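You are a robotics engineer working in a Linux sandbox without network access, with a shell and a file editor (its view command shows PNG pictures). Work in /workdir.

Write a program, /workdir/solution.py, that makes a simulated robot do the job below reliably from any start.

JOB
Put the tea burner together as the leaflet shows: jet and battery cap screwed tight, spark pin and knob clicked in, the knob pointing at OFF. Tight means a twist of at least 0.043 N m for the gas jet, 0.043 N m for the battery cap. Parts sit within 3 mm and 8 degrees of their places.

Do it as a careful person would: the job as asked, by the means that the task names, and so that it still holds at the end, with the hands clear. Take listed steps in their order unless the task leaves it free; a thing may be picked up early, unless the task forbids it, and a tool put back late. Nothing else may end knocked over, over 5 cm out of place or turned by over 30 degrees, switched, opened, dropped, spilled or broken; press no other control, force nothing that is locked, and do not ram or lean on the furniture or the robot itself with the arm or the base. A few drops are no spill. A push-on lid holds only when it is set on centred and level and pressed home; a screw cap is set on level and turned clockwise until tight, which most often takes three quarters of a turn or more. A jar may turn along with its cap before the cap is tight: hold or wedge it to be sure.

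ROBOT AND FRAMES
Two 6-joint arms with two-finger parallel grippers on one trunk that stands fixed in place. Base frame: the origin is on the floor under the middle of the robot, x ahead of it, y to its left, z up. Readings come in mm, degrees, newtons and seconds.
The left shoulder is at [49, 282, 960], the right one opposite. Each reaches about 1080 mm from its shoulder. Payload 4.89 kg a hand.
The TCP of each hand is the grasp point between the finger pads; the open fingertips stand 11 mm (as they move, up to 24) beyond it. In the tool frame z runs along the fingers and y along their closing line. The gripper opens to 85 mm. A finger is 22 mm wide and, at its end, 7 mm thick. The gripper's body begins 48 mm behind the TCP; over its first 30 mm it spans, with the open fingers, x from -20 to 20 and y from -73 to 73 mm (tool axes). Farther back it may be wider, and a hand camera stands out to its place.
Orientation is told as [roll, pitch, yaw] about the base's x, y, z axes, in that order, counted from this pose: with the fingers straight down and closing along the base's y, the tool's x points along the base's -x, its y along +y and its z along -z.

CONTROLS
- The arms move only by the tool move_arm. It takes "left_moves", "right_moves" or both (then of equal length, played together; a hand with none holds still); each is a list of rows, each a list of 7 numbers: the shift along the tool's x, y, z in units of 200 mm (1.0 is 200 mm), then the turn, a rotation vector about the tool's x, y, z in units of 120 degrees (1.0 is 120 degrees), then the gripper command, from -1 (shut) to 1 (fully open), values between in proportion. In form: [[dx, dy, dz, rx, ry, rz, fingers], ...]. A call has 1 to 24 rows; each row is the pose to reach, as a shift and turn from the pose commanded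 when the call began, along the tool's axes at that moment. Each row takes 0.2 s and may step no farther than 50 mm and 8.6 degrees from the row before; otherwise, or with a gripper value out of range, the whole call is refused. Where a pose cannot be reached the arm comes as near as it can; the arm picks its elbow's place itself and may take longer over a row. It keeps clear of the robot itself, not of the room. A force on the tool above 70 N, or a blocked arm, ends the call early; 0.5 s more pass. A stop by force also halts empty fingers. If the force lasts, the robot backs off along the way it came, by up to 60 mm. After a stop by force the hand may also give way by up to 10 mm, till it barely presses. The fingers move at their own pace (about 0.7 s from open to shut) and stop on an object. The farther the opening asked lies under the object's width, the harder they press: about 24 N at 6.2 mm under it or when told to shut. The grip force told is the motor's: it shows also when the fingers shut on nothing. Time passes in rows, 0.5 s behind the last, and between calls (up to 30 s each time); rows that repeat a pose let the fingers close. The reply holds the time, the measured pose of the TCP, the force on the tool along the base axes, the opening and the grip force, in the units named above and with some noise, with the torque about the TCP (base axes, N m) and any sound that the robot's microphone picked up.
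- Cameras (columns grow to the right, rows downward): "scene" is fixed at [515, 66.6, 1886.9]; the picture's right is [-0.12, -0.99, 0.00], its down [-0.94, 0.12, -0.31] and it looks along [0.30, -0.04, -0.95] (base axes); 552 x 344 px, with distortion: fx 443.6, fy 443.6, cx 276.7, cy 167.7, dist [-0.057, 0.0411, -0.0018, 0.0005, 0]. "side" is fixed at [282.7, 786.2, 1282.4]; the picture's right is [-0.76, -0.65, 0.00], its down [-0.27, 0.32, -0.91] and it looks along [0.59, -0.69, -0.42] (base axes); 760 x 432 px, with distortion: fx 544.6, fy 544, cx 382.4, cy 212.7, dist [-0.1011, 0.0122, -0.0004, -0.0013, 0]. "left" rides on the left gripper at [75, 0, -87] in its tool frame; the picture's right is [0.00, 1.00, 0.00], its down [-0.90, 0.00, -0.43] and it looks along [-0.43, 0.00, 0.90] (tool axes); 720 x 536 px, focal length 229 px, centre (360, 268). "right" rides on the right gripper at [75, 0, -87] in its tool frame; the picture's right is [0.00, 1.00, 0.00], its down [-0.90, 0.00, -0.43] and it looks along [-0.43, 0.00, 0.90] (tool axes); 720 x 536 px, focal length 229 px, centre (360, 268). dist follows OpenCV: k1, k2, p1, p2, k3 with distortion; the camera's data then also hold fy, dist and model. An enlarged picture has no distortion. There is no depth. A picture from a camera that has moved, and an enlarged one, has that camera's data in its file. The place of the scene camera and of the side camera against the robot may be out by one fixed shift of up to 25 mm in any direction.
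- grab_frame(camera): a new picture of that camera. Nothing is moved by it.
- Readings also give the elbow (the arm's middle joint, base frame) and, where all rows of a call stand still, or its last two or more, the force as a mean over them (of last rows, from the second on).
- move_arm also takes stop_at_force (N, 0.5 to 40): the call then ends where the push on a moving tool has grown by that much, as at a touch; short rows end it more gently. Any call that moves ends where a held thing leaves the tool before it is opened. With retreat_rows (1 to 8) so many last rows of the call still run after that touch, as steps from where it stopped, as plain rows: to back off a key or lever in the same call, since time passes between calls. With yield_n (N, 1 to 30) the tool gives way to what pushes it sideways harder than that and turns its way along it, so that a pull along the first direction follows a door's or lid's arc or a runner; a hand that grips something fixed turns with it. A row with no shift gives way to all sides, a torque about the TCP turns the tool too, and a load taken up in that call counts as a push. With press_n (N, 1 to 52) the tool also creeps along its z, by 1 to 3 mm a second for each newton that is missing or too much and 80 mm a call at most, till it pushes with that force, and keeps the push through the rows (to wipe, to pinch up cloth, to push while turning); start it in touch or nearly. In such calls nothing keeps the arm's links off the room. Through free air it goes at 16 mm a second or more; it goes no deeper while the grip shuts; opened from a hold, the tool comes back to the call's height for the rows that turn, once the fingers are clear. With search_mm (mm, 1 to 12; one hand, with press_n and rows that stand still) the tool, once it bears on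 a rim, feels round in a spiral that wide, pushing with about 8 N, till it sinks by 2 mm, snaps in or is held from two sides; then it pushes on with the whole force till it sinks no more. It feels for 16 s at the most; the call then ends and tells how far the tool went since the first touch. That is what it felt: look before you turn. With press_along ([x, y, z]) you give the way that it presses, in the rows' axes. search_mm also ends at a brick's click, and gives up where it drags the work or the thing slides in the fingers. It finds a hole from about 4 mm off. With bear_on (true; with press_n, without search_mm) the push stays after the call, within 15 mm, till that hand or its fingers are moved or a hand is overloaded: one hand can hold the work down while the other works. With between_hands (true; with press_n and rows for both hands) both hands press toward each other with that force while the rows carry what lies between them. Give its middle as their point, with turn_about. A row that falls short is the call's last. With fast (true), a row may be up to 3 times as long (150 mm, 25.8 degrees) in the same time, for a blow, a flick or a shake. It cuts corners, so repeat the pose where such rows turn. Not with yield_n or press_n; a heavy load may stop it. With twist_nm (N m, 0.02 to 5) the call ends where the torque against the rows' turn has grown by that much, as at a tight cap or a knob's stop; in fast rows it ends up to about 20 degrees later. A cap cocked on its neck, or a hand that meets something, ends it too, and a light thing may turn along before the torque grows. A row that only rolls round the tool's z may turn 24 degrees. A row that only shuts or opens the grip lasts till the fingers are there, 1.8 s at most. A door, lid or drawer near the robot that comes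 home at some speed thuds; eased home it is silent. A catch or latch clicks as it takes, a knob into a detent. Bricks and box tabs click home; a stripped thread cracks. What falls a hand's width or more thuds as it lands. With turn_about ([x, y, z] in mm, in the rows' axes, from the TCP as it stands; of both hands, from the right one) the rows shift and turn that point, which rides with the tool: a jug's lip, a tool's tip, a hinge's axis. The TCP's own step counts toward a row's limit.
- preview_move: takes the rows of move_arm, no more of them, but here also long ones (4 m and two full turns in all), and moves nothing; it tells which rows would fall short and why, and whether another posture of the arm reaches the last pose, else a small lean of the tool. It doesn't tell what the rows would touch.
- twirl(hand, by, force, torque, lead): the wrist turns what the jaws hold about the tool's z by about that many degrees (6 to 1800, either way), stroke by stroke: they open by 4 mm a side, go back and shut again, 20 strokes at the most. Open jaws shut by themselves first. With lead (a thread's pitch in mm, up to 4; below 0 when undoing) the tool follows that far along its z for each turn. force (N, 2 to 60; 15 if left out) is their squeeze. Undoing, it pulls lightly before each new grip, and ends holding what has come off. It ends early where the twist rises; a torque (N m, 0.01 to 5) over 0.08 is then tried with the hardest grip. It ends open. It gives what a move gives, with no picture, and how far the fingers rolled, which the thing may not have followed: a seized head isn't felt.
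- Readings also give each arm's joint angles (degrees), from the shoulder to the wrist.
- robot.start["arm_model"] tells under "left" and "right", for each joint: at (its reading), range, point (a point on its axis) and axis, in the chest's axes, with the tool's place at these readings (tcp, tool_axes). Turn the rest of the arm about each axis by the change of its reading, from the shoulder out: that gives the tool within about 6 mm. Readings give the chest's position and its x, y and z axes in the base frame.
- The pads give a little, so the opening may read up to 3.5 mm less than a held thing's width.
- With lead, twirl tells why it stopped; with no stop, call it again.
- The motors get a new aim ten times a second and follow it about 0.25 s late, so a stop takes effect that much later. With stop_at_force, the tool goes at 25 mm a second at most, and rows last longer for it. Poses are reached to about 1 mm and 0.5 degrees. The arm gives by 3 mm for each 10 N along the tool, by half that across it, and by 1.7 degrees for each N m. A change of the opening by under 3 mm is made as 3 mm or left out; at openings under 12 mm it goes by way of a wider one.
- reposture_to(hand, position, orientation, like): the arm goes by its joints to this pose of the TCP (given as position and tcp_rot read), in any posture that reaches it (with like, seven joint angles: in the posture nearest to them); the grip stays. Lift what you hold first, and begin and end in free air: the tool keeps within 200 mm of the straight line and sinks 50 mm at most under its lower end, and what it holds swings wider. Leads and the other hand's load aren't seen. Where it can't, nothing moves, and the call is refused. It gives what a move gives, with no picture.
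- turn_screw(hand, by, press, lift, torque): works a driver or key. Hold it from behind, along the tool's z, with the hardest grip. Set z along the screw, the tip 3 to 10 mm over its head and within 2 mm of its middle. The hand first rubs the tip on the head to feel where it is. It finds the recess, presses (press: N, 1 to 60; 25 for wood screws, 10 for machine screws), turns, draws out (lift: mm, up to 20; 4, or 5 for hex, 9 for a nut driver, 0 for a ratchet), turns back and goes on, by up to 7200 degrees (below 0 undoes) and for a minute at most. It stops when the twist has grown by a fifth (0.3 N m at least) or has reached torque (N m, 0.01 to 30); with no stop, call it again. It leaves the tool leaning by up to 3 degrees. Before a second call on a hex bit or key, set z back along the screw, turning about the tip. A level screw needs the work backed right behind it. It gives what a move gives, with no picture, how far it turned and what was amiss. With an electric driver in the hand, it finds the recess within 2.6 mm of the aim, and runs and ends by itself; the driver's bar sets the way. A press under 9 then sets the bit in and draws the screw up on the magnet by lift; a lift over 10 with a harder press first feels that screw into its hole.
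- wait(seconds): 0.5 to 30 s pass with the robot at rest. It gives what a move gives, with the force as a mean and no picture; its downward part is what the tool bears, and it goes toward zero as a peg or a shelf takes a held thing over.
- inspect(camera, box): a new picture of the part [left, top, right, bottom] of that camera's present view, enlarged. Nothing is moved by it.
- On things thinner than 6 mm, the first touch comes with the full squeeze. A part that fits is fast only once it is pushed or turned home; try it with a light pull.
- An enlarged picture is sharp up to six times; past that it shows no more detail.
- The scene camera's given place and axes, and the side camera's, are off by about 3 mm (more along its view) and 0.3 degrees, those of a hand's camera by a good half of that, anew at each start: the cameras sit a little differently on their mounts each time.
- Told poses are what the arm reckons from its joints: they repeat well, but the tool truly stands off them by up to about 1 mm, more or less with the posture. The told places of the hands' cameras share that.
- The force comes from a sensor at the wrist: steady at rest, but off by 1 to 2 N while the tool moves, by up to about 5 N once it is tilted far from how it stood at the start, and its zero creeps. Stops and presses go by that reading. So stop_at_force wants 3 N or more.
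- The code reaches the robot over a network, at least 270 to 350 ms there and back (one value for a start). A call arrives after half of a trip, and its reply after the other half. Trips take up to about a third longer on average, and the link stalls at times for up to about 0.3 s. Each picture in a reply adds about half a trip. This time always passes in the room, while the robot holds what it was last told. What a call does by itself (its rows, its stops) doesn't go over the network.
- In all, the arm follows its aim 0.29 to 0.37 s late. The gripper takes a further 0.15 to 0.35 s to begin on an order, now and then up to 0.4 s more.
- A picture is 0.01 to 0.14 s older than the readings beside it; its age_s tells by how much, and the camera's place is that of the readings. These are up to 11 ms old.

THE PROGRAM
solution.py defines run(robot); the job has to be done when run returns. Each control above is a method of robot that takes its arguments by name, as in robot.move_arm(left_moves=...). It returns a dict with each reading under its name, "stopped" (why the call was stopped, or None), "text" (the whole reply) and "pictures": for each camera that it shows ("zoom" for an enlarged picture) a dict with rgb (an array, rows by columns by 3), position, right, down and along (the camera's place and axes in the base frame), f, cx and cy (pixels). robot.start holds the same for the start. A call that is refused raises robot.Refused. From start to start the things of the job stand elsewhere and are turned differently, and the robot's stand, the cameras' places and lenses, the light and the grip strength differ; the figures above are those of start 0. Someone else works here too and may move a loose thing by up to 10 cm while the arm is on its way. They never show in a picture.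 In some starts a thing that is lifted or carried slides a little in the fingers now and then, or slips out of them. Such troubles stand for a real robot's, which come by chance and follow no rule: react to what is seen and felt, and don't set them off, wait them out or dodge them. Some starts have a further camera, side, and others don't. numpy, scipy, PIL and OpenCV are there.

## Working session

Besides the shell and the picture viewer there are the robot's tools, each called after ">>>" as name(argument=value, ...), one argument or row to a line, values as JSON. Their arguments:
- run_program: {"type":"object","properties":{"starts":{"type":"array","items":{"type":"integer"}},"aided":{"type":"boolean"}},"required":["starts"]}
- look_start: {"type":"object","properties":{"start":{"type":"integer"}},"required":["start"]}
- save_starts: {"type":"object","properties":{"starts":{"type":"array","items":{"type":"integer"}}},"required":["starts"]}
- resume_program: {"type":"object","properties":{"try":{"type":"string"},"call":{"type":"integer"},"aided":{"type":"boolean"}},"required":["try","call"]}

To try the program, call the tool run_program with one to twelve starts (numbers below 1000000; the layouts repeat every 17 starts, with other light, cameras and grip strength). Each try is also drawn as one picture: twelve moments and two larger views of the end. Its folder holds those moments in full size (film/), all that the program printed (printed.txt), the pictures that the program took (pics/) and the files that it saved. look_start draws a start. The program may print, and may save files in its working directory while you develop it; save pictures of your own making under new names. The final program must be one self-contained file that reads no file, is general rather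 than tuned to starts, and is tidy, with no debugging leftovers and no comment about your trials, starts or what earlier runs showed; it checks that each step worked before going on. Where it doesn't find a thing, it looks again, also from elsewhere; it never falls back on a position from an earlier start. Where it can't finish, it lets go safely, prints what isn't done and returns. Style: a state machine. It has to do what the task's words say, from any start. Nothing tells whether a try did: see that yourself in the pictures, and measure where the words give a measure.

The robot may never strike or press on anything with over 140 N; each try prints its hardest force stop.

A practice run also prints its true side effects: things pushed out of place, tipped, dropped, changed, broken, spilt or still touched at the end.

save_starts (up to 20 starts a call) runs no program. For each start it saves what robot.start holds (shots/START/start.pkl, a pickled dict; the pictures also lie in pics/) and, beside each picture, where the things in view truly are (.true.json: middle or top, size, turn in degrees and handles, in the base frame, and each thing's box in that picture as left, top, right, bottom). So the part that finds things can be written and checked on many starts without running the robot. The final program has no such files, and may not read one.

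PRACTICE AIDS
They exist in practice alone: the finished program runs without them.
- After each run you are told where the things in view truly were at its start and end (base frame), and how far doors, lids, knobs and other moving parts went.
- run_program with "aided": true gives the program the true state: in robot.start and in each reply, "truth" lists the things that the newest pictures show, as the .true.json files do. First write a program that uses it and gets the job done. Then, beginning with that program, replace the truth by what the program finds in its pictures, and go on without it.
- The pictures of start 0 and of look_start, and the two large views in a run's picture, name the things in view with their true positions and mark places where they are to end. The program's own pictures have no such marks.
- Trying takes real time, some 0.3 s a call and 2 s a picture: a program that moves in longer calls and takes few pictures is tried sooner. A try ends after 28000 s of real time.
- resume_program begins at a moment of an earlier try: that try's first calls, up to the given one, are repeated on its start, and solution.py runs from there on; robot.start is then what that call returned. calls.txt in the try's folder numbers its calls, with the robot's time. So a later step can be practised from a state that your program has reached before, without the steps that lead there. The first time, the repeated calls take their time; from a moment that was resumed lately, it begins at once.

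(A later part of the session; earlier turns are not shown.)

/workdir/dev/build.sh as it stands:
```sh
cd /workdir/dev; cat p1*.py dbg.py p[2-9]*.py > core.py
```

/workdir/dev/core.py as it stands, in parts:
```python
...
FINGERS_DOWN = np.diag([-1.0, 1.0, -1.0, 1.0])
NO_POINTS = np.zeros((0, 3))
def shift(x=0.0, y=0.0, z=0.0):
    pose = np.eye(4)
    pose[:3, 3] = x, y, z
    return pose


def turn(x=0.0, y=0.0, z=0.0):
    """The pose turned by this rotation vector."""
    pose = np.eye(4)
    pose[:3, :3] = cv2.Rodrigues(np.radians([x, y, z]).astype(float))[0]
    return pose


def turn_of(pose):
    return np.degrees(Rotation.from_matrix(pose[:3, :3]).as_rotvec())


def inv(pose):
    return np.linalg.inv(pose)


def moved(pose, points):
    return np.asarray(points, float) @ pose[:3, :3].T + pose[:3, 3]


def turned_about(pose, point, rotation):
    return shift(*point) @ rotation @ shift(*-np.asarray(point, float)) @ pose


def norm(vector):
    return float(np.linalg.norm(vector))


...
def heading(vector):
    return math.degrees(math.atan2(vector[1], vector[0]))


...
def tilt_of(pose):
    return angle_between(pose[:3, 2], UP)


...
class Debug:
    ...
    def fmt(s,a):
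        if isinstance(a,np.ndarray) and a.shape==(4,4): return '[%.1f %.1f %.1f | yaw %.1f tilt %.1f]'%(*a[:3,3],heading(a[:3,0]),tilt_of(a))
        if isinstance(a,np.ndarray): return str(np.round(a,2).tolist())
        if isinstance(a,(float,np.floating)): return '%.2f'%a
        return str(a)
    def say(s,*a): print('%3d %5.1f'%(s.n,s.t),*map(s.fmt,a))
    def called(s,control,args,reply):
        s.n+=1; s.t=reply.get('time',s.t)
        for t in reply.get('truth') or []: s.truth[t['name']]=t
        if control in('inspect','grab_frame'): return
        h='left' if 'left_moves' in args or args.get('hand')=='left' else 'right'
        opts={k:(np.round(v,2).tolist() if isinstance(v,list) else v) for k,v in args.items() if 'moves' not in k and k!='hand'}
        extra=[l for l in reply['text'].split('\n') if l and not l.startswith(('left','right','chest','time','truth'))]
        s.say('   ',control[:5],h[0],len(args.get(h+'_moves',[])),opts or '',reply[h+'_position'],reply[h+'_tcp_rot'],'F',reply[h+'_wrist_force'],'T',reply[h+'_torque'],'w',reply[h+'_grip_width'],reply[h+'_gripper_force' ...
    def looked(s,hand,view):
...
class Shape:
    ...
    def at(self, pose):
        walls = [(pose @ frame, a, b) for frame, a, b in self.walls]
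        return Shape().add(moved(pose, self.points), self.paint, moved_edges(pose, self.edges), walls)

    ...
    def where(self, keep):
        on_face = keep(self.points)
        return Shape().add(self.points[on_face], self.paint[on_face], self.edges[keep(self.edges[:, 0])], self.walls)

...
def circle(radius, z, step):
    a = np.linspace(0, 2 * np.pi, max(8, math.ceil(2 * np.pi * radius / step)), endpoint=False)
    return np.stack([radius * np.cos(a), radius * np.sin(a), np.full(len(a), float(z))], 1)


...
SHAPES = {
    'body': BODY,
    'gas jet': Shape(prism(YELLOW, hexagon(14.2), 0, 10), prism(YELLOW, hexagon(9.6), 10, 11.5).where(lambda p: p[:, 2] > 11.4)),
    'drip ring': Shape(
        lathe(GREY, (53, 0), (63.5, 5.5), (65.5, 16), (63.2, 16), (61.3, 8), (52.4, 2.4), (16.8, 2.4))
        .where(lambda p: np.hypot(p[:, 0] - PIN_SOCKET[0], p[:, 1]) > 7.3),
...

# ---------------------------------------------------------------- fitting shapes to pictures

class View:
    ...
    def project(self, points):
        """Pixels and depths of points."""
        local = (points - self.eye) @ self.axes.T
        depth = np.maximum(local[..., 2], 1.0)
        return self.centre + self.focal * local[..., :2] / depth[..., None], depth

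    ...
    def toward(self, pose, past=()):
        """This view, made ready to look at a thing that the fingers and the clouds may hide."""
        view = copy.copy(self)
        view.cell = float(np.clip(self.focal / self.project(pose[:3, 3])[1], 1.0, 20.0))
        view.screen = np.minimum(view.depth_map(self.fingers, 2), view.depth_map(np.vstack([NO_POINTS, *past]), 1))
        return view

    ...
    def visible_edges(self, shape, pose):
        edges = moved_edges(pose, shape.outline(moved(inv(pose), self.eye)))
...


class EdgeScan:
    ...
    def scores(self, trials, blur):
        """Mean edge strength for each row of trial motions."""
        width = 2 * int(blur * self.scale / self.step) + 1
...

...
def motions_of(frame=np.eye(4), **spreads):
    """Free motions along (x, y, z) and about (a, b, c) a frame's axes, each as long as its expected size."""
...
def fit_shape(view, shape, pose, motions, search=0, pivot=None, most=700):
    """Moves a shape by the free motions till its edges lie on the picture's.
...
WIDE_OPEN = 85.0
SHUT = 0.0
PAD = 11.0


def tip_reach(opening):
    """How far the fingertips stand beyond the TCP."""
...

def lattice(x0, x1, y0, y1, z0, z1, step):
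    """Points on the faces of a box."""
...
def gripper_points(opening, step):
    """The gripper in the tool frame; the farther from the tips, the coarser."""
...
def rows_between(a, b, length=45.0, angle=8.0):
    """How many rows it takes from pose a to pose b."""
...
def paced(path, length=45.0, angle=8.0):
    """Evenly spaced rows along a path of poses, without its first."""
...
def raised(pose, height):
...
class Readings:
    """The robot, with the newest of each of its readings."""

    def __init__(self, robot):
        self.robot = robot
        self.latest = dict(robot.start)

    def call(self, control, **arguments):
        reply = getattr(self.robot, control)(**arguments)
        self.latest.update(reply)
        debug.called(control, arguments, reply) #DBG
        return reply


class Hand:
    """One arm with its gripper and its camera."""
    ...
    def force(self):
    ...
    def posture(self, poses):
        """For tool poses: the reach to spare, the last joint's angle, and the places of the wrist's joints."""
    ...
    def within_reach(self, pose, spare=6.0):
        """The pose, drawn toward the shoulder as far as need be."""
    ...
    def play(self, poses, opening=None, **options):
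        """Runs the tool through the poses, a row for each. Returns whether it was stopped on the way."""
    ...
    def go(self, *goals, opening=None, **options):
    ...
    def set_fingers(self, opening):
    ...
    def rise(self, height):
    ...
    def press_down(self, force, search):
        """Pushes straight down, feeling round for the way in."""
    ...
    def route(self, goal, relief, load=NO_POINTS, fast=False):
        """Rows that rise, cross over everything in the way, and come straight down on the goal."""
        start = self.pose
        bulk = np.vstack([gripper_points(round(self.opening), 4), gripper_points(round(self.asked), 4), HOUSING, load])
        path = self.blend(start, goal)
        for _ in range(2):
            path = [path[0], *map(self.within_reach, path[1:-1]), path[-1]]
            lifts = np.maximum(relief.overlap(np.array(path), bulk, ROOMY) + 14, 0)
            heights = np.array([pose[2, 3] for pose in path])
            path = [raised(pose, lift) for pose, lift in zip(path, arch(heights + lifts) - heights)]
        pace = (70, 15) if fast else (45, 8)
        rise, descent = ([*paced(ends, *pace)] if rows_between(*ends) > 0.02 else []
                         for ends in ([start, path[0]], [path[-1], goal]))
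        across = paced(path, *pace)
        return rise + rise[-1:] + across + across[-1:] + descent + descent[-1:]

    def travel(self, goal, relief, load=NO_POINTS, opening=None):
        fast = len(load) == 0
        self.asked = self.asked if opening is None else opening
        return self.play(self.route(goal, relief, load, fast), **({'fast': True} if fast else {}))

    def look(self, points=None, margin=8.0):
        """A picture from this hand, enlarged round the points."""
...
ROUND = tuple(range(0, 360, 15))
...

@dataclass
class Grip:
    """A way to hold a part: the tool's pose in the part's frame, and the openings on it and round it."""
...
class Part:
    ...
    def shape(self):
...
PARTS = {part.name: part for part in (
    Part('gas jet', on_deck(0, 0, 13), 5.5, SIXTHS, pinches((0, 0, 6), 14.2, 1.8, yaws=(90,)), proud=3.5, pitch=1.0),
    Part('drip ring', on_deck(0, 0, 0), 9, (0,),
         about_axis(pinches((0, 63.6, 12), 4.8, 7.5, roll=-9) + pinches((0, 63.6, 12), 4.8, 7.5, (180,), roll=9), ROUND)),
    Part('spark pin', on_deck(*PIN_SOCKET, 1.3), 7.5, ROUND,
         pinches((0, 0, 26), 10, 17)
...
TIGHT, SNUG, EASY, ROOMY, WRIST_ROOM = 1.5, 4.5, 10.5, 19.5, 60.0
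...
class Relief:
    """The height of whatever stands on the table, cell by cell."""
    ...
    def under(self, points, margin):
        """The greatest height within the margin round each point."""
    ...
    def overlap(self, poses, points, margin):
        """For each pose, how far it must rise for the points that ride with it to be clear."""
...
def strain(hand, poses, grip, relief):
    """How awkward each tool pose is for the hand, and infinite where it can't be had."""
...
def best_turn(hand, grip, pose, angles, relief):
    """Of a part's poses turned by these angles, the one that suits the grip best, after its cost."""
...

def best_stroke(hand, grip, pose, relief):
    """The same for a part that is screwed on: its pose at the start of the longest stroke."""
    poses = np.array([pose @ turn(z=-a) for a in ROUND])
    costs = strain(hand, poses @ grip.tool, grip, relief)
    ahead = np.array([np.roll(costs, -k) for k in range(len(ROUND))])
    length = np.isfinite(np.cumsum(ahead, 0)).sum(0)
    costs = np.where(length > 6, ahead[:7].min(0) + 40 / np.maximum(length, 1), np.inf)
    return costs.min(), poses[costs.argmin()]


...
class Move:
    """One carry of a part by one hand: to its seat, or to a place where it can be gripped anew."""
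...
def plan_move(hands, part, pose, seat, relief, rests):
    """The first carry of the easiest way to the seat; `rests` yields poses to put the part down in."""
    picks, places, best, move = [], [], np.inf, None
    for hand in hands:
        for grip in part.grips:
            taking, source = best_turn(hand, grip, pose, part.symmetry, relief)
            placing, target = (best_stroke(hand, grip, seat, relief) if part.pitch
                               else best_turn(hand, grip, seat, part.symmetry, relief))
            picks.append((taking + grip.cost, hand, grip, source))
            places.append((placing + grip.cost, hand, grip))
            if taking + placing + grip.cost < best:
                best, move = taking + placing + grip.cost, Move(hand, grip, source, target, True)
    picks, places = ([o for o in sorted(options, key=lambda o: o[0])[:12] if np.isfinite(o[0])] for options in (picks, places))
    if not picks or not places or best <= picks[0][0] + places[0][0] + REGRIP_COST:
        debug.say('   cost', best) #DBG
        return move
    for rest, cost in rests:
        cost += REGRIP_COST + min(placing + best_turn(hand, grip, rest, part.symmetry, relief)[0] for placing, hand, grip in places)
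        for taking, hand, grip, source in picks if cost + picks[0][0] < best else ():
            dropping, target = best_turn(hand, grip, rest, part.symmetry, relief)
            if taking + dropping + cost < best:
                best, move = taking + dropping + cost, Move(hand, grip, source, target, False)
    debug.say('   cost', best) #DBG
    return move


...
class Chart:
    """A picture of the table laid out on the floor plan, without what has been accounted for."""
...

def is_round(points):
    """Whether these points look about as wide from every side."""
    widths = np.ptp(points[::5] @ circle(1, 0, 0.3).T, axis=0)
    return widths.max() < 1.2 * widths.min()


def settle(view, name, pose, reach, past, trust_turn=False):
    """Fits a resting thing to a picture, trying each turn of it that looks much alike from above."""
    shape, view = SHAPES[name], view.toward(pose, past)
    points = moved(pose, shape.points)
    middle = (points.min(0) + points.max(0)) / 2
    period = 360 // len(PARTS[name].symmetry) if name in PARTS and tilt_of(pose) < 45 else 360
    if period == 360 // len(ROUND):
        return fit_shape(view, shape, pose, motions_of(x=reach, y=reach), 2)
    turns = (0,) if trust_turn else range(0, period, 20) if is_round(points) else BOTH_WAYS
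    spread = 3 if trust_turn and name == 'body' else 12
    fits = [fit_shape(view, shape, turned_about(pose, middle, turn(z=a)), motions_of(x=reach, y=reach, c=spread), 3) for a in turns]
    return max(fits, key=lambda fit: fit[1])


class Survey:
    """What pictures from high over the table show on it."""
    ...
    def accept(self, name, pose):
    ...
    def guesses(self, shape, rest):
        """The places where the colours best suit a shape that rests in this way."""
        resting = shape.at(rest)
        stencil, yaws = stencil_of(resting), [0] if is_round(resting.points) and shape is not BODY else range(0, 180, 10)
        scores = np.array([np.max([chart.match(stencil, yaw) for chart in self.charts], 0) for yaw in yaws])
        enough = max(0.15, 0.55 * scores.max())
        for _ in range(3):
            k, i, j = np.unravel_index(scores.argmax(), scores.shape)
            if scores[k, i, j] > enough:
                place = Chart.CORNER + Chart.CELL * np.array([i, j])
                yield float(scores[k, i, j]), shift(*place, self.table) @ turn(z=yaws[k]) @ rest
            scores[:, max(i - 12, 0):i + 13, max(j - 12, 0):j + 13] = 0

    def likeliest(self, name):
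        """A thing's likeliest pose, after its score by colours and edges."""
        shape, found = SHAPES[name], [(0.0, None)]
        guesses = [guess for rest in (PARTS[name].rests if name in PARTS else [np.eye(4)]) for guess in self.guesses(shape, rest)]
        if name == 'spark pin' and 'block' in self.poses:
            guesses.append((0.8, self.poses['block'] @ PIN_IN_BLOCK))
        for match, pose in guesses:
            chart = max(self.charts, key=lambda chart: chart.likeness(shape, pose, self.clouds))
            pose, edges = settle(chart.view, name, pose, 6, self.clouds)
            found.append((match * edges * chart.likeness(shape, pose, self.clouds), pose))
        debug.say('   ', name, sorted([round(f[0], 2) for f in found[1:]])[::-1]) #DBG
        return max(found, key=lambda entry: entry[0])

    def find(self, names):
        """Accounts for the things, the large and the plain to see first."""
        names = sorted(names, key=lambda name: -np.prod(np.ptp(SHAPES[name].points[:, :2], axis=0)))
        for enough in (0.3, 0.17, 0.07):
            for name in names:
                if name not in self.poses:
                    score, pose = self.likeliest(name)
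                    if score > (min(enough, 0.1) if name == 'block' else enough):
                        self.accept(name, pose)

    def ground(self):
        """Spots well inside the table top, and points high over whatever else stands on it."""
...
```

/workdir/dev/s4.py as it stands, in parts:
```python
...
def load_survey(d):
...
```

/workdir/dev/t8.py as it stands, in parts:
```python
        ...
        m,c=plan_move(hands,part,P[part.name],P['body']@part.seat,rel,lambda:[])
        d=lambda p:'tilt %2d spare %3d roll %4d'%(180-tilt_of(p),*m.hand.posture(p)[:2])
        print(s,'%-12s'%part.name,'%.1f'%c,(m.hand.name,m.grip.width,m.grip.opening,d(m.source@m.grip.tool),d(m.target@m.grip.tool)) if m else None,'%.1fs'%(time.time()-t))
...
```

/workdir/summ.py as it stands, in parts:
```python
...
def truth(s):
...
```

View /tmp/m.png

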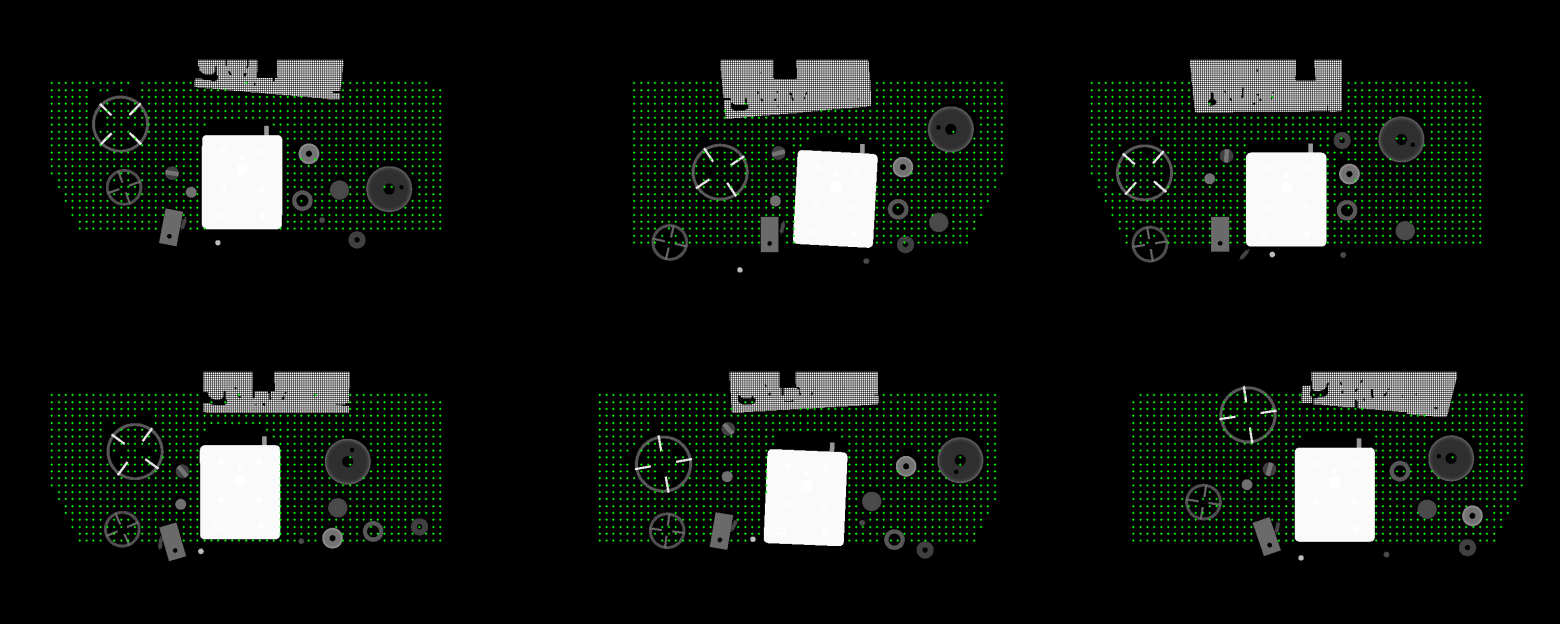

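```bash
cd /workdir/dev; python - <<'E'
s=open('p7_survey.py').read()
s=s.replace("""        enough = max(0.15, 0.55 * scores.max())
""","""        enough, apart = max(0.15, 0.55 * scores.max()), int(breadth(resting) / 2 / Chart.CELL) + 5
""").replace("scores[:, max(i - 12, 0):i + 13, max(j - 12, 0):j + 13] = 0","scores[:, max(i - apart, 0):i + apart, max(j - apart, 0):j + apart] = 0")
s=s.replace("settle(chart.view, name, pose, 6, self.clouds)","settle(chart.view, name, pose, 5 + breadth(shape) / 30, self.clouds)")
s=s.replace("key=lambda name: -np.prod(np.ptp(SHAPES[name].points[:, :2], axis=0)))","key=lambda name: -breadth(SHAPES[name]))")
s=s.replace("(min(enough, 0.1) if name == 'block' else enough)","enough")
s=s.replace('''def is_round(points):''','''def breadth(shape):
    return float(np.ptp(shape.points[:, :2], axis=0).max())


def is_round(points):''')
s=s.replace("    spread = 3 if trust_turn and name == 'body' else 12\n","    spread = 4 if trust_turn else 12\n")
open('p7_survey.py','w').write(s)
s=open('p5_arm.py').read()
s=s.replace("""            lifts = np.maximum(relief.overlap(np.array(path), bulk, ROOMY) + 14, 0)
            heights = np.array([pose[2, 3] for pose in path])
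""","""            poses = np.array(path)
            from_ends = np.min([np.linalg.norm((poses - end)[:, :2, 3], axis=1) for end in (start, goal)], 0)
            heights = poses[:, 2, 3]
            clearance = heights + (poses[:, 2, :3] @ bulk.T).min(1) - relief.table
            lifts = np.maximum(relief.overlap(poses, bulk, ROOMY) + 14, np.minimum(2 * from_ends, CRUISE) - clearance).clip(0)
""").replace("PAD = 11.0\n","PAD = 11.0\nCRUISE = 80.0\n")
s=s.replace("""    def travel(self, goal, relief, load=NO_POINTS, opening=None):""","""    def travel(self, goal, relief, load=NO_POINTS, opening=None):
        \"\"\"Goes to a pose over everything in the way. Returns whether it was stopped.\"\"\"""")
open('p5_arm.py','w').write(s)
E
cat > p8_job.py <<'E'
# ---------------------------------------------------------------- the job

USUAL_TABLE = 740.0
LOOKOUTS = ((780, 250), (780, 130), (780, 390), (700, 250))
SEEN, GLIMPSED = 0.4, 0.25
TWIST = 0.1
PATIENCE = 8


class Job:
    """The state machine. Each state does one thing, checks it, and returns the next state."""

    def __init__(self, robot):
        self.readings = Readings(robot)
        self.hands = [Hand(self.readings, name) for name in ('left', 'right')]
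        self.table, self.table_felt = USUAL_TABLE, False
        self.poses, self.spots, self.clutter = {}, NO_POINTS[:, :2], NO_POINTS
        self.todo, self.done = list(PARTS), []
        self.setbacks, self.misses = [], 0
        self.move = self.held = None

    # What is known

    @property
    def part(self):
        return PARTS[self.todo[0]]

    @property
    def hand(self):
        return self.move.hand

    def clouds(self, *without):
        return [moved(pose, SHAPES[name].points) for name, pose in self.poses.items() if name not in without]

    def relief(self, *without):
        return Relief(self.table, self.clouds(*without) + [self.clutter])

    def update(self, name, pose):
        """Notes a thing's pose; the fitted parts go along with the body."""
        for fitted in self.done if name == 'body' else ():
            self.poses[fitted] = pose @ inv(self.poses['body']) @ self.poses[fitted]
        self.poses[name] = pose

    def seat(self):
        """Where the present part belongs, going by where its mate is."""
        seat, mate = self.poses['body'] @ self.part.seat, self.part.mate
        if mate != 'body':
            seat[:2, 3] = self.poses[mate][:2, 3]
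        return seat

    def rests(self, near):
        """Poses on the bare table in which the present part can be put down, each with its cost."""
        rest = self.part.rests[-1] if tilt_of(near) > 45 else np.eye(4)
        room = self.relief(self.part.name).room(self.spots) - breadth(self.part.shape.at(rest)) / 2
        costs = np.linalg.norm(self.spots - near[:2, 3], axis=1) / 250 + np.maximum(70 - room, 0) / 25
        costs[room < 15] = np.inf
        for _ in range(5):
            if np.isfinite(costs).any():
                spot, cost = self.spots[costs.argmin()], costs.min()
                costs[np.linalg.norm(self.spots - spot, axis=1) < 90] = np.inf
                for yaw in ROUND if tilt_of(rest) > 45 else range(0, 360 // len(self.part.symmetry), 15):
                    yield shift(*spot, self.table) @ turn(z=yaw) @ rest, cost

    def holding(self):
        return self.held is not None and abs(self.hand.opening - self.move.grip.width) < min(5, self.move.grip.width / 2)

    def height(self):
        """How far the held part is over its target."""
        return (self.hand.pose @ self.held - self.move.target)[2, 3]

    def load(self, hand):
        """Points of what a hand carries, in the tool's frame."""
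        if self.held is None or hand is not self.hand:
            return NO_POINTS
        points = self.part.shape.points
        return moved(self.held, points[::len(points) // 600 + 1])

    def park(self, hand):
        spot = shift(470, hand.side * 400, self.table + 240) @ FINGERS_DOWN
        if norm((hand.pose - spot)[:3, 3]) > 30:
            hand.travel(spot, self.relief(), opening=WIDE_OPEN)

    def setback(self, trouble, remedy):
        """The state that deals with a trouble, unless this step has had too many."""
        self.setbacks.append(trouble)
        debug.say('SETBACK', self.todo[0], trouble, '->', remedy.__name__) #DBG
        return remedy if len(self.setbacks) <= PATIENCE else self.give_up

    # Finding things

    def survey(self):
        """Looks over the whole table with both hands' cameras; after a miss, from elsewhere."""
        x, y = LOOKOUTS[self.misses % len(LOOKOUTS)]
        for hand in sorted(self.hands, key=lambda hand: hand.side * hand.pose[1, 3]):
            lookout = shift(x, hand.side * y, self.table + 425) @ turn(y=-10) @ FINGERS_DOWN
            hand.travel(lookout, self.relief(), self.load(hand), None if len(self.load(hand)) else WIDE_OPEN)
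        if not self.holding():
            self.held = None
        views = []
        for hand in self.hands:
            middle = hand.pose[1, 3]
            views.append(hand.look(lattice(585, 1210, middle - 330, middle + 330, self.table, self.table, 700), 0))
            views[-1].fingers = np.vstack([views[-1].fingers, moved(hand.pose, self.load(hand))])
        survey = Survey(views, self.table)
        survey.find(['body'])
        if 'body' in survey.poses:
            self.update('body', survey.poses['body'])
            for name in self.done:
                survey.accept(name, self.poses[name])
            survey.find(['block'] + self.todo[self.held is not None:])
            self.poses = survey.poses
            self.spots, self.clutter = survey.ground()
        debug.surveyed(views, survey) #DBG
        if 'body' not in survey.poses or (self.held is None and self.part.name not in self.poses):
            self.misses += 1
            return self.setback('it was not found' if survey.poses else 'the body was not found', self.survey)
        if not self.table_felt:
            return self.feel_table
        return self.choose if self.held is None else self.aim

    def feel_table(self):
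        """Learns the table's height by a light touch on a bare spot."""
        self.table_felt = True
        if len(self.spots) == 0:
            return self.choose
        hand, relief = self.hands[1], self.relief()
        worth = np.minimum(relief.room(self.spots), 70) - np.linalg.norm(self.spots - hand.pose[:2, 3], axis=1) / 10
        touch = shift(*self.spots[worth.argmax()], self.table + tip_reach(SHUT)) @ FINGERS_DOWN
        hand.travel(raised(touch, 40), relief, opening=SHUT)
        touched = hand.play(paced([hand.pose, raised(touch, 6)], 4) + paced([raised(touch, 6), raised(touch, -25)], 1.5), stop_at_force=4)
        error = (hand.pose - touch)[2, 3] if touched else 0.0
        debug.say('TABLE', touched, error) #DBG
        hand.rise(40)
        self.table += error
        self.poses = {name: raised(pose, error) for name, pose in self.poses.items()}
        return self.survey if abs(error) > 4 else self.choose

    # Taking a part

    def choose(self):
        """Picks the hand and the grip for the next part."""
        if not self.todo:
            return self.finish
        name = self.part.name
        if name not in self.poses:
            return self.survey
        self.move = plan_move(self.hands, self.part, self.poses[name], self.seat(), self.relief(name), self.rests(self.poses[name]))
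        if self.move is None:
            self.misses += 1
            return self.setback('no grip on it is free', self.survey)
        debug.planned(name, self.move) #DBG
        for hand in self.hands:
            if hand is not self.hand:
                self.park(hand)
        return self.approach

    def approach(self):
        """Hovers over the part and takes a close look at it and its neighbours."""
        part, hand, move = self.part, self.hand, self.move
        relief, tool = self.relief(), move.source @ move.grip.tool
        lift = max(relief.overlap(tool, gripper_points(round(move.grip.opening), 4), ROOMY) + 15, 30)
        hand.travel(hand.within_reach(raised(tool, lift)), relief, opening=move.grip.opening)
        points = moved(move.source, part.shape.points[::20])
        view = hand.look(points, 22)
        pose, score = settle(view, part.name, self.poses[part.name], 9, self.clouds(part.name))
        debug.fitted(view, 'seen', part.name, pose, score, self.poses[part.name]) #DBG
        if score < SEEN:
            return self.setback('it was not where it had been', self.survey)
        self.poses[part.name] = pose
        for name in set(self.poses) - {part.name, 'body', *self.done}:
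            if Relief(self.table, [moved(self.poses[name], SHAPES[name].points)]).under(points, ROOMY).max() > self.table:
                near, score = settle(view, name, self.poses[name], 6, self.clouds(name), trust_turn=True)
                debug.fitted(view, 'neighbour', name, near, score, self.poses[name]) #DBG
                if score > SEEN:
                    self.poses[name] = near
        planned = move.source
        move.source = min((pose @ turn(z=a) for a in part.symmetry), key=lambda p: norm(turn_of(inv(planned) @ p)))
        change = rows_between(tool, move.source @ move.grip.tool, 1.5, 3)
        free = np.isfinite(strain(hand, move.source[None] @ move.grip.tool, move.grip, self.relief(part.name))[0])
        if change > 8 or (change > 1 and not free):
            return self.setback('it lay otherwise than it had seemed', self.choose)
        return self.pick

    def pick(self):
        hand, move = self.hand, self.move
        tool = move.source @ move.grip.tool
        above = raised(tool, min((hand.pose - tool)[2, 3], 25))
        hand.go(above, tool, stop_at_force=8)
        if norm((hand.pose - tool)[:3, 3]) > 2.5:
            hand.rise(40)
            return self.setback('something was in the way of the fingers', self.survey)
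        hand.set_fingers(SHUT)
        self.held = shift(*(inv(hand.pose) @ tool)[:3, 3] * [1, 0, 1]) @ inv(move.grip.tool)
        if not self.holding():
            return self.setback('the fingers did not close on it', self.let_go)
        del self.poses[self.part.name]
        return self.carry

    # Putting it in its place

    def aim(self):
        """Chooses anew where to take the held part: to its seat if the present grip allows, else to the table."""
        part, hand, move = self.part, self.hand, self.move
        grip, relief = Grip(inv(self.held), move.grip.width, move.grip.opening, 0), self.relief()
        cost, move.target = best_seat(hand, grip, part, self.seat(), relief)
        move.final = bool(np.isfinite(cost))
        for other in self.hands:
            if other is not hand:
                self.park(other)
        return self.carry if move.final else self.put_down

    def put_down(self):
        part, hand, move = self.part, self.hand, self.move
        grip, relief = Grip(inv(self.held), move.grip.width, move.grip.opening, 0), self.relief()
        options = [(*best_turn(hand, grip, rest, part.symmetry, relief), cost) for rest, cost in self.rests(move.source)]
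        options = [(strained + cost, pose) for strained, pose, cost in options if np.isfinite(strained)]
        move.target, move.final = min(options, key=lambda o: o[0])[1] if options else move.source, False
        return self.carry

    def carry(self):
        hand, move = self.hand, self.move
        height = self.part.entry + 12 if move.final else 15
        hand.travel(raised(move.target, height) @ inv(self.held), self.relief(), self.load(hand))
        if not self.holding():
            return self.setback('it slipped out of the fingers', self.let_go)
        return self.sight if move.final else self.lower

    def sight(self):
        """Measures the held part and its mate in one picture."""
        part, hand, move = self.part, self.hand, self.move
        expected = hand.pose @ self.held
        outline = part.shape.points[::20]
        view = hand.look(np.vstack([moved(expected, outline), moved(move.target, outline), moved(move.target, circle(30, 0, 10))]))
        pinch = moved(hand.pose, [0, 0, tip_reach(move.grip.width) - 5])
        close = view.toward(expected)
        pose, score = fit_shape(close, part.shape, expected, motions_of(hand.pose, x=1.5, b=3, z=0.4, y=0.4, a=2, c=2), 2, pinch)
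        debug.fitted(view, 'held', part.name, pose, score, expected) #DBG
        slid, better = fit_shape(close, part.shape, expected, motions_of(hand.pose, x=9, z=9, b=16, y=0.5, a=3, c=3), 3, pinch)
        debug.say('   loose', slid, better, (slid - pose)[:3, 3]) #DBG
        if better > score + 0.1:
            pose, score = slid, better
            debug.fitted(view, 'slid', part.name, pose, score, expected) #DBG
        if score < GLIMPSED:
            return self.setback('it could not be made out in the fingers', self.put_down)
        self.held = inv(hand.pose) @ pose
        before, mate = self.seat(), self.poses[part.mate]
        behind = view.toward(move.target, self.clouds(part.mate) + [moved(pose, part.shape.points)])
        turning = {} if part.mate != 'body' and len(PARTS[part.mate].symmetry) == len(ROUND) else {'c': 0.6}
        mate, score = fit_shape(behind, SHAPES[part.mate], mate, motions_of(x=6, y=6, **turning, z=0.3), 2, move.target[:3, 3])
        debug.fitted(behind, 'mate', part.mate, mate, score, self.poses[part.mate]) #DBG
        if score < GLIMPSED:
            return self.setback(f'the {part.mate} was not where it had been', self.survey)
        mate[2, 3] = self.poses[part.mate][2, 3]
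        self.update(part.mate, mate)
        move.target = self.seat() @ inv(before) @ move.target
        return self.lower

    def lower(self):
        """Lowers the part till it touches, and feels for the way in if that is too early."""
        part, hand, move = self.part, self.hand, self.move
        tool = move.target @ inv(self.held)
        entry, proud = (part.entry, part.proud) if move.final else (2, 0)
        over, near = raised(tool, entry + 5), raised(tool, min(entry, 8) + 1)
        hand.go(over)
        touched = hand.play(paced([over, near], 3) + paced([near, raised(tool, -6)], 1.6), stop_at_force=5)
        debug.say('LOWERED', touched, 'height', self.height(), 'off', (hand.pose @ self.held - move.target)[:2, 3]) #DBG
        if not self.holding():
            return self.setback('it slipped out of the fingers', self.let_go)
        if not move.final:
            return self.release
        if self.height() > proud + 1.8:
            hand.press_down(8, 4)
            debug.say('SEARCHED height', self.height(), 'off', (hand.pose @ self.held - move.target)[:2, 3]) #DBG
        if self.height() > proud + 1.8 and not debug.lenient or not touched:
            return self.setback('it did not go down to its seat', self.carry)
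        return self.screw if part.pitch else self.click if part.proud else self.release

    def click(self):
        hand = self.hand
        hand.press_down(30, 2)
        debug.say('PRESSED height', self.height(), self.readings.latest['text'], [k for k in self.readings.latest if 'left' not in k and 'right' not in k]) #DBG
        home = hand.pose
        hand.play([home] * 3)
        pushing = hand.force[2]
        hand.play([raised(home, 1.5)] * 3)
        debug.say('PULLED', pushing, hand.force[2], self.height()) #DBG
        hand.play([raised(hand.pose, -1.5)])
        return self.release

    def screw(self):
        """Turns the part clockwise, stroke by stroke, till the twist rises twice in a row."""
        part, hand, move = self.part, self.hand, self.move
        proud, turned, angle, stopped = min(self.height(), part.proud), 0.0, 0.0, False
        home = move.target @ inv(self.held)

        def tool(at, done):
            return raised(turned_about(home, move.target[:3, 3], turn(z=at)), max(proud - 0.7 - part.pitch * done / 360, 0))

        angles = np.arange(-360, 361, 5)
        barred = angles[~np.isfinite(strain(hand, np.array([tool(a, 0) for a in angles]), move.grip, self.relief()))]
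        least, most = barred[barred < -10].max(initial=-320) + 5, barred[barred > 10].min(initial=320) - 5
        step = 360 / len(part.symmetry)
        debug.say('SWEEP', least, most) #DBG
        while turned < 360 * (part.proud / part.pitch + 2) and most - least >= step:
            if angle - least < (20 if stopped else 5):
                back = angle + (most - angle) // step * step
                hand.set_fingers(move.grip.opening)
                hand.play([tool(a, turned) for a in (*np.arange(angle, back, 15)[1:], back, back)], fast=True)
                hand.set_fingers(SHUT)
                angle = back
                if abs(hand.opening - move.grip.width) > 3:
                    return self.setback('it came off its thread', self.let_go)
            confirming, goal = stopped, max(least, angle - 20) if stopped else least
            path = np.linspace(angle, goal, math.ceil((angle - goal) / (2 if confirming else 7.5)) + 1)[1:]
            stopped = hand.play([tool(a, turned + angle - a) for a in path], twist_nm=TWIST)
            reached = least - 15 + (heading(hand.pose[:3, 1]) - heading(home[:3, 1]) - least + 15) % 360
            turned, angle = turned + angle - reached, reached
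            debug.say('STROKE', stopped, 'angle', angle, 'turned', turned, 'height', self.height()) #DBG
            if stopped and confirming:
                move.target = move.target @ turn(z=angle)
                debug.screwed(self, tool, angle, turned) #DBG
                return self.release
        return self.setback('it did not come tight', self.let_go)

    def release(self):
        hand, move = self.hand, self.move
        self.poses[self.part.name], self.held = move.target, None
        hand.set_fingers(move.grip.opening)
        hand.rise(45)
        return self.check if move.final else self.choose

    def check(self):
        """Looks whether the part sits in its place."""
        part, hand, move = self.part, self.hand, self.move
        view = hand.look(moved(move.target, part.shape.points[::20]), 15).toward(move.target, self.clouds(part.name))
        turning = {} if len(part.symmetry) == len(ROUND) else {'c': 30 if part.pitch else 8}
        pose, score = fit_shape(view, part.shape, move.target, motions_of(x=4, y=4, **turning, z=2, a=3, b=3), 2 + len(turning))
        debug.fitted(view, 'check', part.name, pose, score, move.target) #DBG
        self.done.append(self.todo.pop(0))
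        self.setbacks = []
        return self.choose

    # Troubles, and the end

    def let_go(self):
        """Opens a hand that has lost its part, and backs off to look again."""
        self.held = None
        self.hand.set_fingers(self.move.grip.opening)
        self.hand.rise(45)
        return self.survey

    def give_up(self):
        if self.holding():
            self.put_down()
            self.carry()
            self.lower()
            self.release()
        print(f'Stopped at the {self.part.name}: {self.setbacks[-1]}. Not done: {", ".join(self.todo)}.')
        return self.finish

    def finish(self):
        for hand in sorted(self.hands, key=lambda hand: hand.side * hand.pose[1, 3]):
            self.park(hand)
        if not self.todo:
            print('The tea burner is put together.')


def run(robot):
    job = Job(robot)
    state = job.survey
    while state:
        debug.entered(job, state) #DBG
        state = state()
E
python - <<'E'
s=open('/workdir/dev/p6_plan.py').read()
a=s.index("def best_stroke"); b=s.index("@dataclass\nclass Move")
s=s[:a]+'''def best_seat(hand, grip, part, seat, relief):
    """The same at the part's seat; a part that is screwed on goes where a long stroke begins."""
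    if not part.pitch:
        return best_turn(hand, grip, seat, part.symmetry, relief)
    poses = np.array([seat @ turn(z=-a) for a in ROUND])
    costs = strain(hand, poses @ grip.tool, grip, relief)
    ahead = np.array([np.roll(costs, -k) for k in range(len(ROUND))])
    length = np.isfinite(np.cumsum(ahead, 0)).sum(0)
    costs = np.where(length > 6, costs.min() + 40 / np.maximum(length, 1), np.inf)
    return costs.min(), poses[costs.argmin()]


'''+s[b:]
s=s.replace("""            placing, target = (best_stroke(hand, grip, seat, relief) if part.pitch
                               else best_turn(hand, grip, seat, part.symmetry, relief))
""","""            placing, target = best_seat(hand, grip, part, seat, relief)
""")
open('/workdir/dev/p6_plan.py','w').write(s)
E
cat > dbg.py <<'E'
import pickle, time, types, os
class Debug:
    lenient=False
    def __init__(s): s.n=0; s.t=0; s.k=0; s.views=[]; s.truth={}; s.quiet=False
    def fmt(s,a):
        if isinstance(a,np.ndarray) and a.shape==(4,4): return '[%.1f %.1f %.1f | yaw %.1f tilt %.1f]'%(*a[:3,3],heading(a[:3,0] if tilt_of(a)<80 or tilt_of(a)>100 else a[:3,2]),tilt_of(a))
        if isinstance(a,np.ndarray): return str(np.round(a,1).tolist())
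        if isinstance(a,(float,np.floating)): return '%.2f'%a
        return str(a)
    def say(s,*a):
        line='%3d %5.1f '%(s.n,s.t)+' '.join(map(s.fmt,a))
        if os.environ.get('SAY'): print(line)
        else:
            with open('log.txt','a') as f: f.write(line+'\n')
    def called(s,control,args,reply):
        s.n+=1; s.t=reply.get('time',s.t)
        for t in reply.get('truth') or []: s.truth[t['name']]=t
        if control in('inspect','grab_frame'): return
        h='left' if 'left_moves' in args or args.get('hand')=='left' else 'right'
        opts={k:(np.round(v,2).tolist() if isinstance(v,list) else v) for k,v in args.items() if 'moves' not in k and k!='hand'}
        extra=[l for l in reply['text'].split('\n') if l and not l.startswith(('left','right','chest','time','truth'))]
        s.say('    >',h[0],len(args.get(h+'_moves',[])),opts or '',reply[h+'_position'],reply[h+'_tcp_rot'],'F',reply[h+'_wrist_force'],'T',reply[h+'_torque'],'w',reply[h+'_grip_width'],reply[h+'_gripper_force'],' | '.join(extra)[:420])
    def looked(s,hand,view):
        view.tag=s.n
        c=np.eye(4); c[:3,:3]=view.axes.T; c[:3,3]=view.eye
        s.views.append(dict(n=s.n,hand=hand.name,camera=c,tool=hand.pose,opening=hand.opening,fits=[],picture=dict(rgb=cv2.imencode('.png',view.rgb)[1],f=view.focal,cx=view.centre[0]+.5,cy=view.centre[1]+.5),truth=dict(s.truth)))
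        s.im=np.clip(view.rgb[::-1,::-1,::-1]*1.25,0,255).astype(np.uint8).copy(); s.line=0
    def draw(s,im,view,name,p,col=(0,255,0)):
        v=view if np.ndim(view.screen) else view.toward(p)
        for u in [view.width-1,view.height-1]-view.project(v.visible_edges(SHAPES[name],p)[:,0])[0]:
            cv2.circle(im,(int(u[0]*16),int(u[1]*16)),10,col,-1,cv2.LINE_AA,4)
    def fitted(s,view,label,name,p,score,before):
        s.say(label.upper(),name,p,score,'moved',(p-before)[:3,3],'turn',turn_of(p@inv(before)))
        s.views[-1]['fits'].append((label,name,p,score,before)); pickle.dump(s.views[-1],open('view_%03d.pkl'%s.n,'wb'))
        s.draw(s.im,view,name,p,{'mate':(255,255,0),'slid':(0,0,255),'neighbour':(255,255,0)}.get(label,(0,255,0))); s.line+=1
        cv2.putText(s.im,'%d %s %s %.2f'%(s.n,label,name,score),(5,26*s.line),0,0.8,(0,255,255),2); cv2.imwrite('fit_%03d.jpg'%s.n,s.im)
    def surveyed(s,views,survey):
        ims=[]
        for v,r in zip(views,s.views[-len(views):]):
            im=v.rgb[::-1,::-1,::-1].copy(); pickle.dump(r,open('view_%03d.pkl'%r['n'],'wb'))
            for n,p in survey.poses.items():
                if n!='body' or True: s.draw(im,v,n,p)
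            ims.append(im)
        cv2.imwrite('survey_%03d.jpg'%s.n,np.hstack(ims))
        s.say('SURVEY',*[x for n,p in survey.poses.items() for x in (n,p[:2,3].round())])
    def planned(s,name,m):
        d=lambda p:'%s spare %d roll %d'%(s.fmt(p),*m.hand.posture(p)[:2])
        s.say('PLAN',name,m.hand.name,'final' if m.final else 'VIA','w',m.grip.width,m.grip.opening,'pick',d(m.source@m.grip.tool),'place',d(m.target@m.grip.tool))
    def screwed(s,*a): pass
    def entered(s,job,state):
        s.say('== '+state.__name__)
        d={k:v for k,v in job.__dict__.items() if k not in('readings','hands','move')}
        m=job.move
        ck=dict(job=d,state=state.__name__,n=s.n,t=s.t,latest={k:v for k,v in job.readings.latest.items() if k not in('pictures','truth')},
            hands=[dict({k:v for k,v in h.__dict__.items() if k not in('readings','lens')},lens=(h.lens.width,h.lens.height,h.lens.focal)) for h in job.hands],
            move=m and dict(m.__dict__,hand=job.hands.index(m.hand),grip=m.grip.__dict__))
        if s.n!=getattr(s,'saved',-1): pickle.dump(ck,open('ck_%03d.pkl'%s.n,'wb'))
        s.saved=s.n
    def restore(s,robot,ck):
        job=Job.__new__(Job); job.__dict__.update(ck['job']); s.n,s.t=ck['n'],ck['t']
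        job.readings=Readings(robot); job.readings.latest={**ck['latest'],**robot.start}; job.hands=[]
        for d in ck['hands']:
            h=Hand.__new__(Hand); h.__dict__.update(d); h.readings=job.readings; h.lens=types.SimpleNamespace(**dict(zip(('width','height','focal'),d['lens']))); job.hands.append(h)
        m=ck['move']; job.move=m and Move(**dict(m,hand=job.hands[m['hand']],grip=Grip(**m['grip'])))
        return job,getattr(job,ck['state'])
debug=Debug()

E
cat > mk.sh <<'E'
# mk.sh [experiment.py] [checkpoint.pkl]
cd /workdir/dev; sh build.sh; cat core.py > ../solution.py
if [ -n "$2" ]; then python -c "
import base64,zlib;print('import base64,zlib\nCK=pickle.loads(zlib.decompress(base64.b64decode(%r)))'%base64.b64encode(zlib.compress(open('$2','rb').read())))" >> ../solution.py; fi
if [ -n "$1" ]; then cat $1 >> ../solution.py; fi
python -m py_compile ../solution.py
E
cat > resume.py <<'E'
def run(robot):
    job,state=debug.restore(robot,CK)
    while state:
        debug.entered(job,state); state=state()
E
cat > t10.py <<'E'
"""plans for all parts, from survey pictures"""
import os; os.environ['SAY']='1'
from s4 import *
class R: pass
for d in sys.argv[1:]:
    V,P=load_survey(d); r=R(); r.start=pickle.load(open('/workdir/shots/%d/start.pkl'%(int(d.split('start')[1])%17),'rb'))
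    say=debug.say; debug.say=lambda *a:None
    job=Job(r); S=Survey(V[::2],740); S.find(SHAPES); job.poses=S.poses; job.spots,job.clutter=S.ground(); print(d)
    while job.todo:
        n=job.todo[0]
        for k in range(3):
            t=time.time(); m=plan_move(job.hands,job.part,job.poses[n],job.seat(),job.relief(n),job.rests(job.poses[n]))
            dd=lambda p:'tilt %2d spare %3d roll %4d'%(180-tilt_of(p),*m.hand.posture(p)[:2])
            print('  %-12s'%n,(m.hand.name,m.final,m.grip.width,m.grip.opening,dd(m.source@m.grip.tool),dd(m.target@m.grip.tool)) if m else None,'%.1fs'%(time.time()-t))
            job.poses[n]=m.target if m else job.seat()
            if not m or m.final: break
        job.done.append(job.todo.pop(0))
E
python t10.py ../runs/012_start10[2357] | tr -d "'()"
```

```text
../runs/012_start102
  gas jet      left, True, 14.2, 30.2, tilt 12 spare  52 roll   -6, tilt 12 spare  10 roll  -62 0.2s
  drip ring    right, True, 4.8, 20.8, tilt  9 spare 133 roll   -7, tilt  9 spare  37 roll  -66 1.0s
  spark pin    None 0.3s
  burner cup   right, True, 58, 74, tilt 18 spare  63 roll   -6, tilt 18 spare  25 roll   -9 0.2s
  flame ring   right, True, 58, 74, tilt 18 spare 167 roll  -50, tilt 18 spare  19 roll   -9 0.3s
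  burner cap   right, True, 54, 70, tilt 18 spare 180 roll    4, tilt 18 spare  15 roll   -8 0.2s
  pan support  left, True, 5, 21, tilt 12 spare  27 roll   56, tilt 12 spare 102 roll   33 0.2s
  trivet       left, True, 4.6, 20.6, tilt  6 spare 178 roll  -12, tilt  6 spare  33 roll  -15 0.1s
  knob collar  right, True, 48, 64, tilt  0 spare 265 roll    0, tilt  0 spare  92 roll    5 0.4s
  gas knob     left, True, 11.5, 27.5, tilt  0 spare  68 roll  -83, tilt  0 spare  80 roll  -21 0.1s
  battery      left, True, 14.2, 30.2, tilt  0 spare 217 roll    0, tilt  0 spare 138 roll    2 0.6s
  battery cap  left, True, 30, 46, tilt  0 spare 109 roll   83, tilt  0 spare 138 roll -162 0.4s
../runs/012_start103
  gas jet      right, True, 14.2, 30.2, tilt  6 spare 346 roll  -25, tilt  6 spare  50 roll -154 0.2s
  drip ring    right, True, 4.8, 20.8, tilt  9 spare  60 roll  -93, tilt  9 spare  32 roll   18 0.9s
  spark pin    None 0.3s
  burner cup   right, True, 58, 74, tilt  0 spare  64 roll   -4, tilt  0 spare  74 roll   -3 0.3s
  flame ring   right, True, 58, 74, tilt  0 spare 186 roll   55, tilt  0 spare  71 roll   -3 0.3s
  burner cap   right, True, 54, 70, tilt  0 spare 228 roll    0, tilt  0 spare  69 roll   -3 0.3s
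  pan support  left, True, 5, 21, tilt 12 spare 119 roll  -46, tilt 12 spare  46 roll   22 0.2s
  trivet       right, True, 4.6, 20.6, tilt 12 spare  20 roll  -38, tilt 12 spare 143 roll   12 0.1s
  knob collar  right, True, 48, 64, tilt  0 spare 291 roll   -6, tilt  0 spare 223 roll   -5 0.3s
  gas knob     left, True, 11.5, 27.5, tilt 33 spare  12 roll   63, tilt 33 spare  96 roll  -32 0.1sTraceback (most recent call last):
  File "/workdir/dev/t10.py", line 12, in <module>
    t=time.time(); m=plan_move(job.hands,job.part,job.poses[n],job.seat(),job.relief(n),job.rests(job.poses[n]))
                                                  ~~~~~~~~~^^^
KeyError: 'battery'
```

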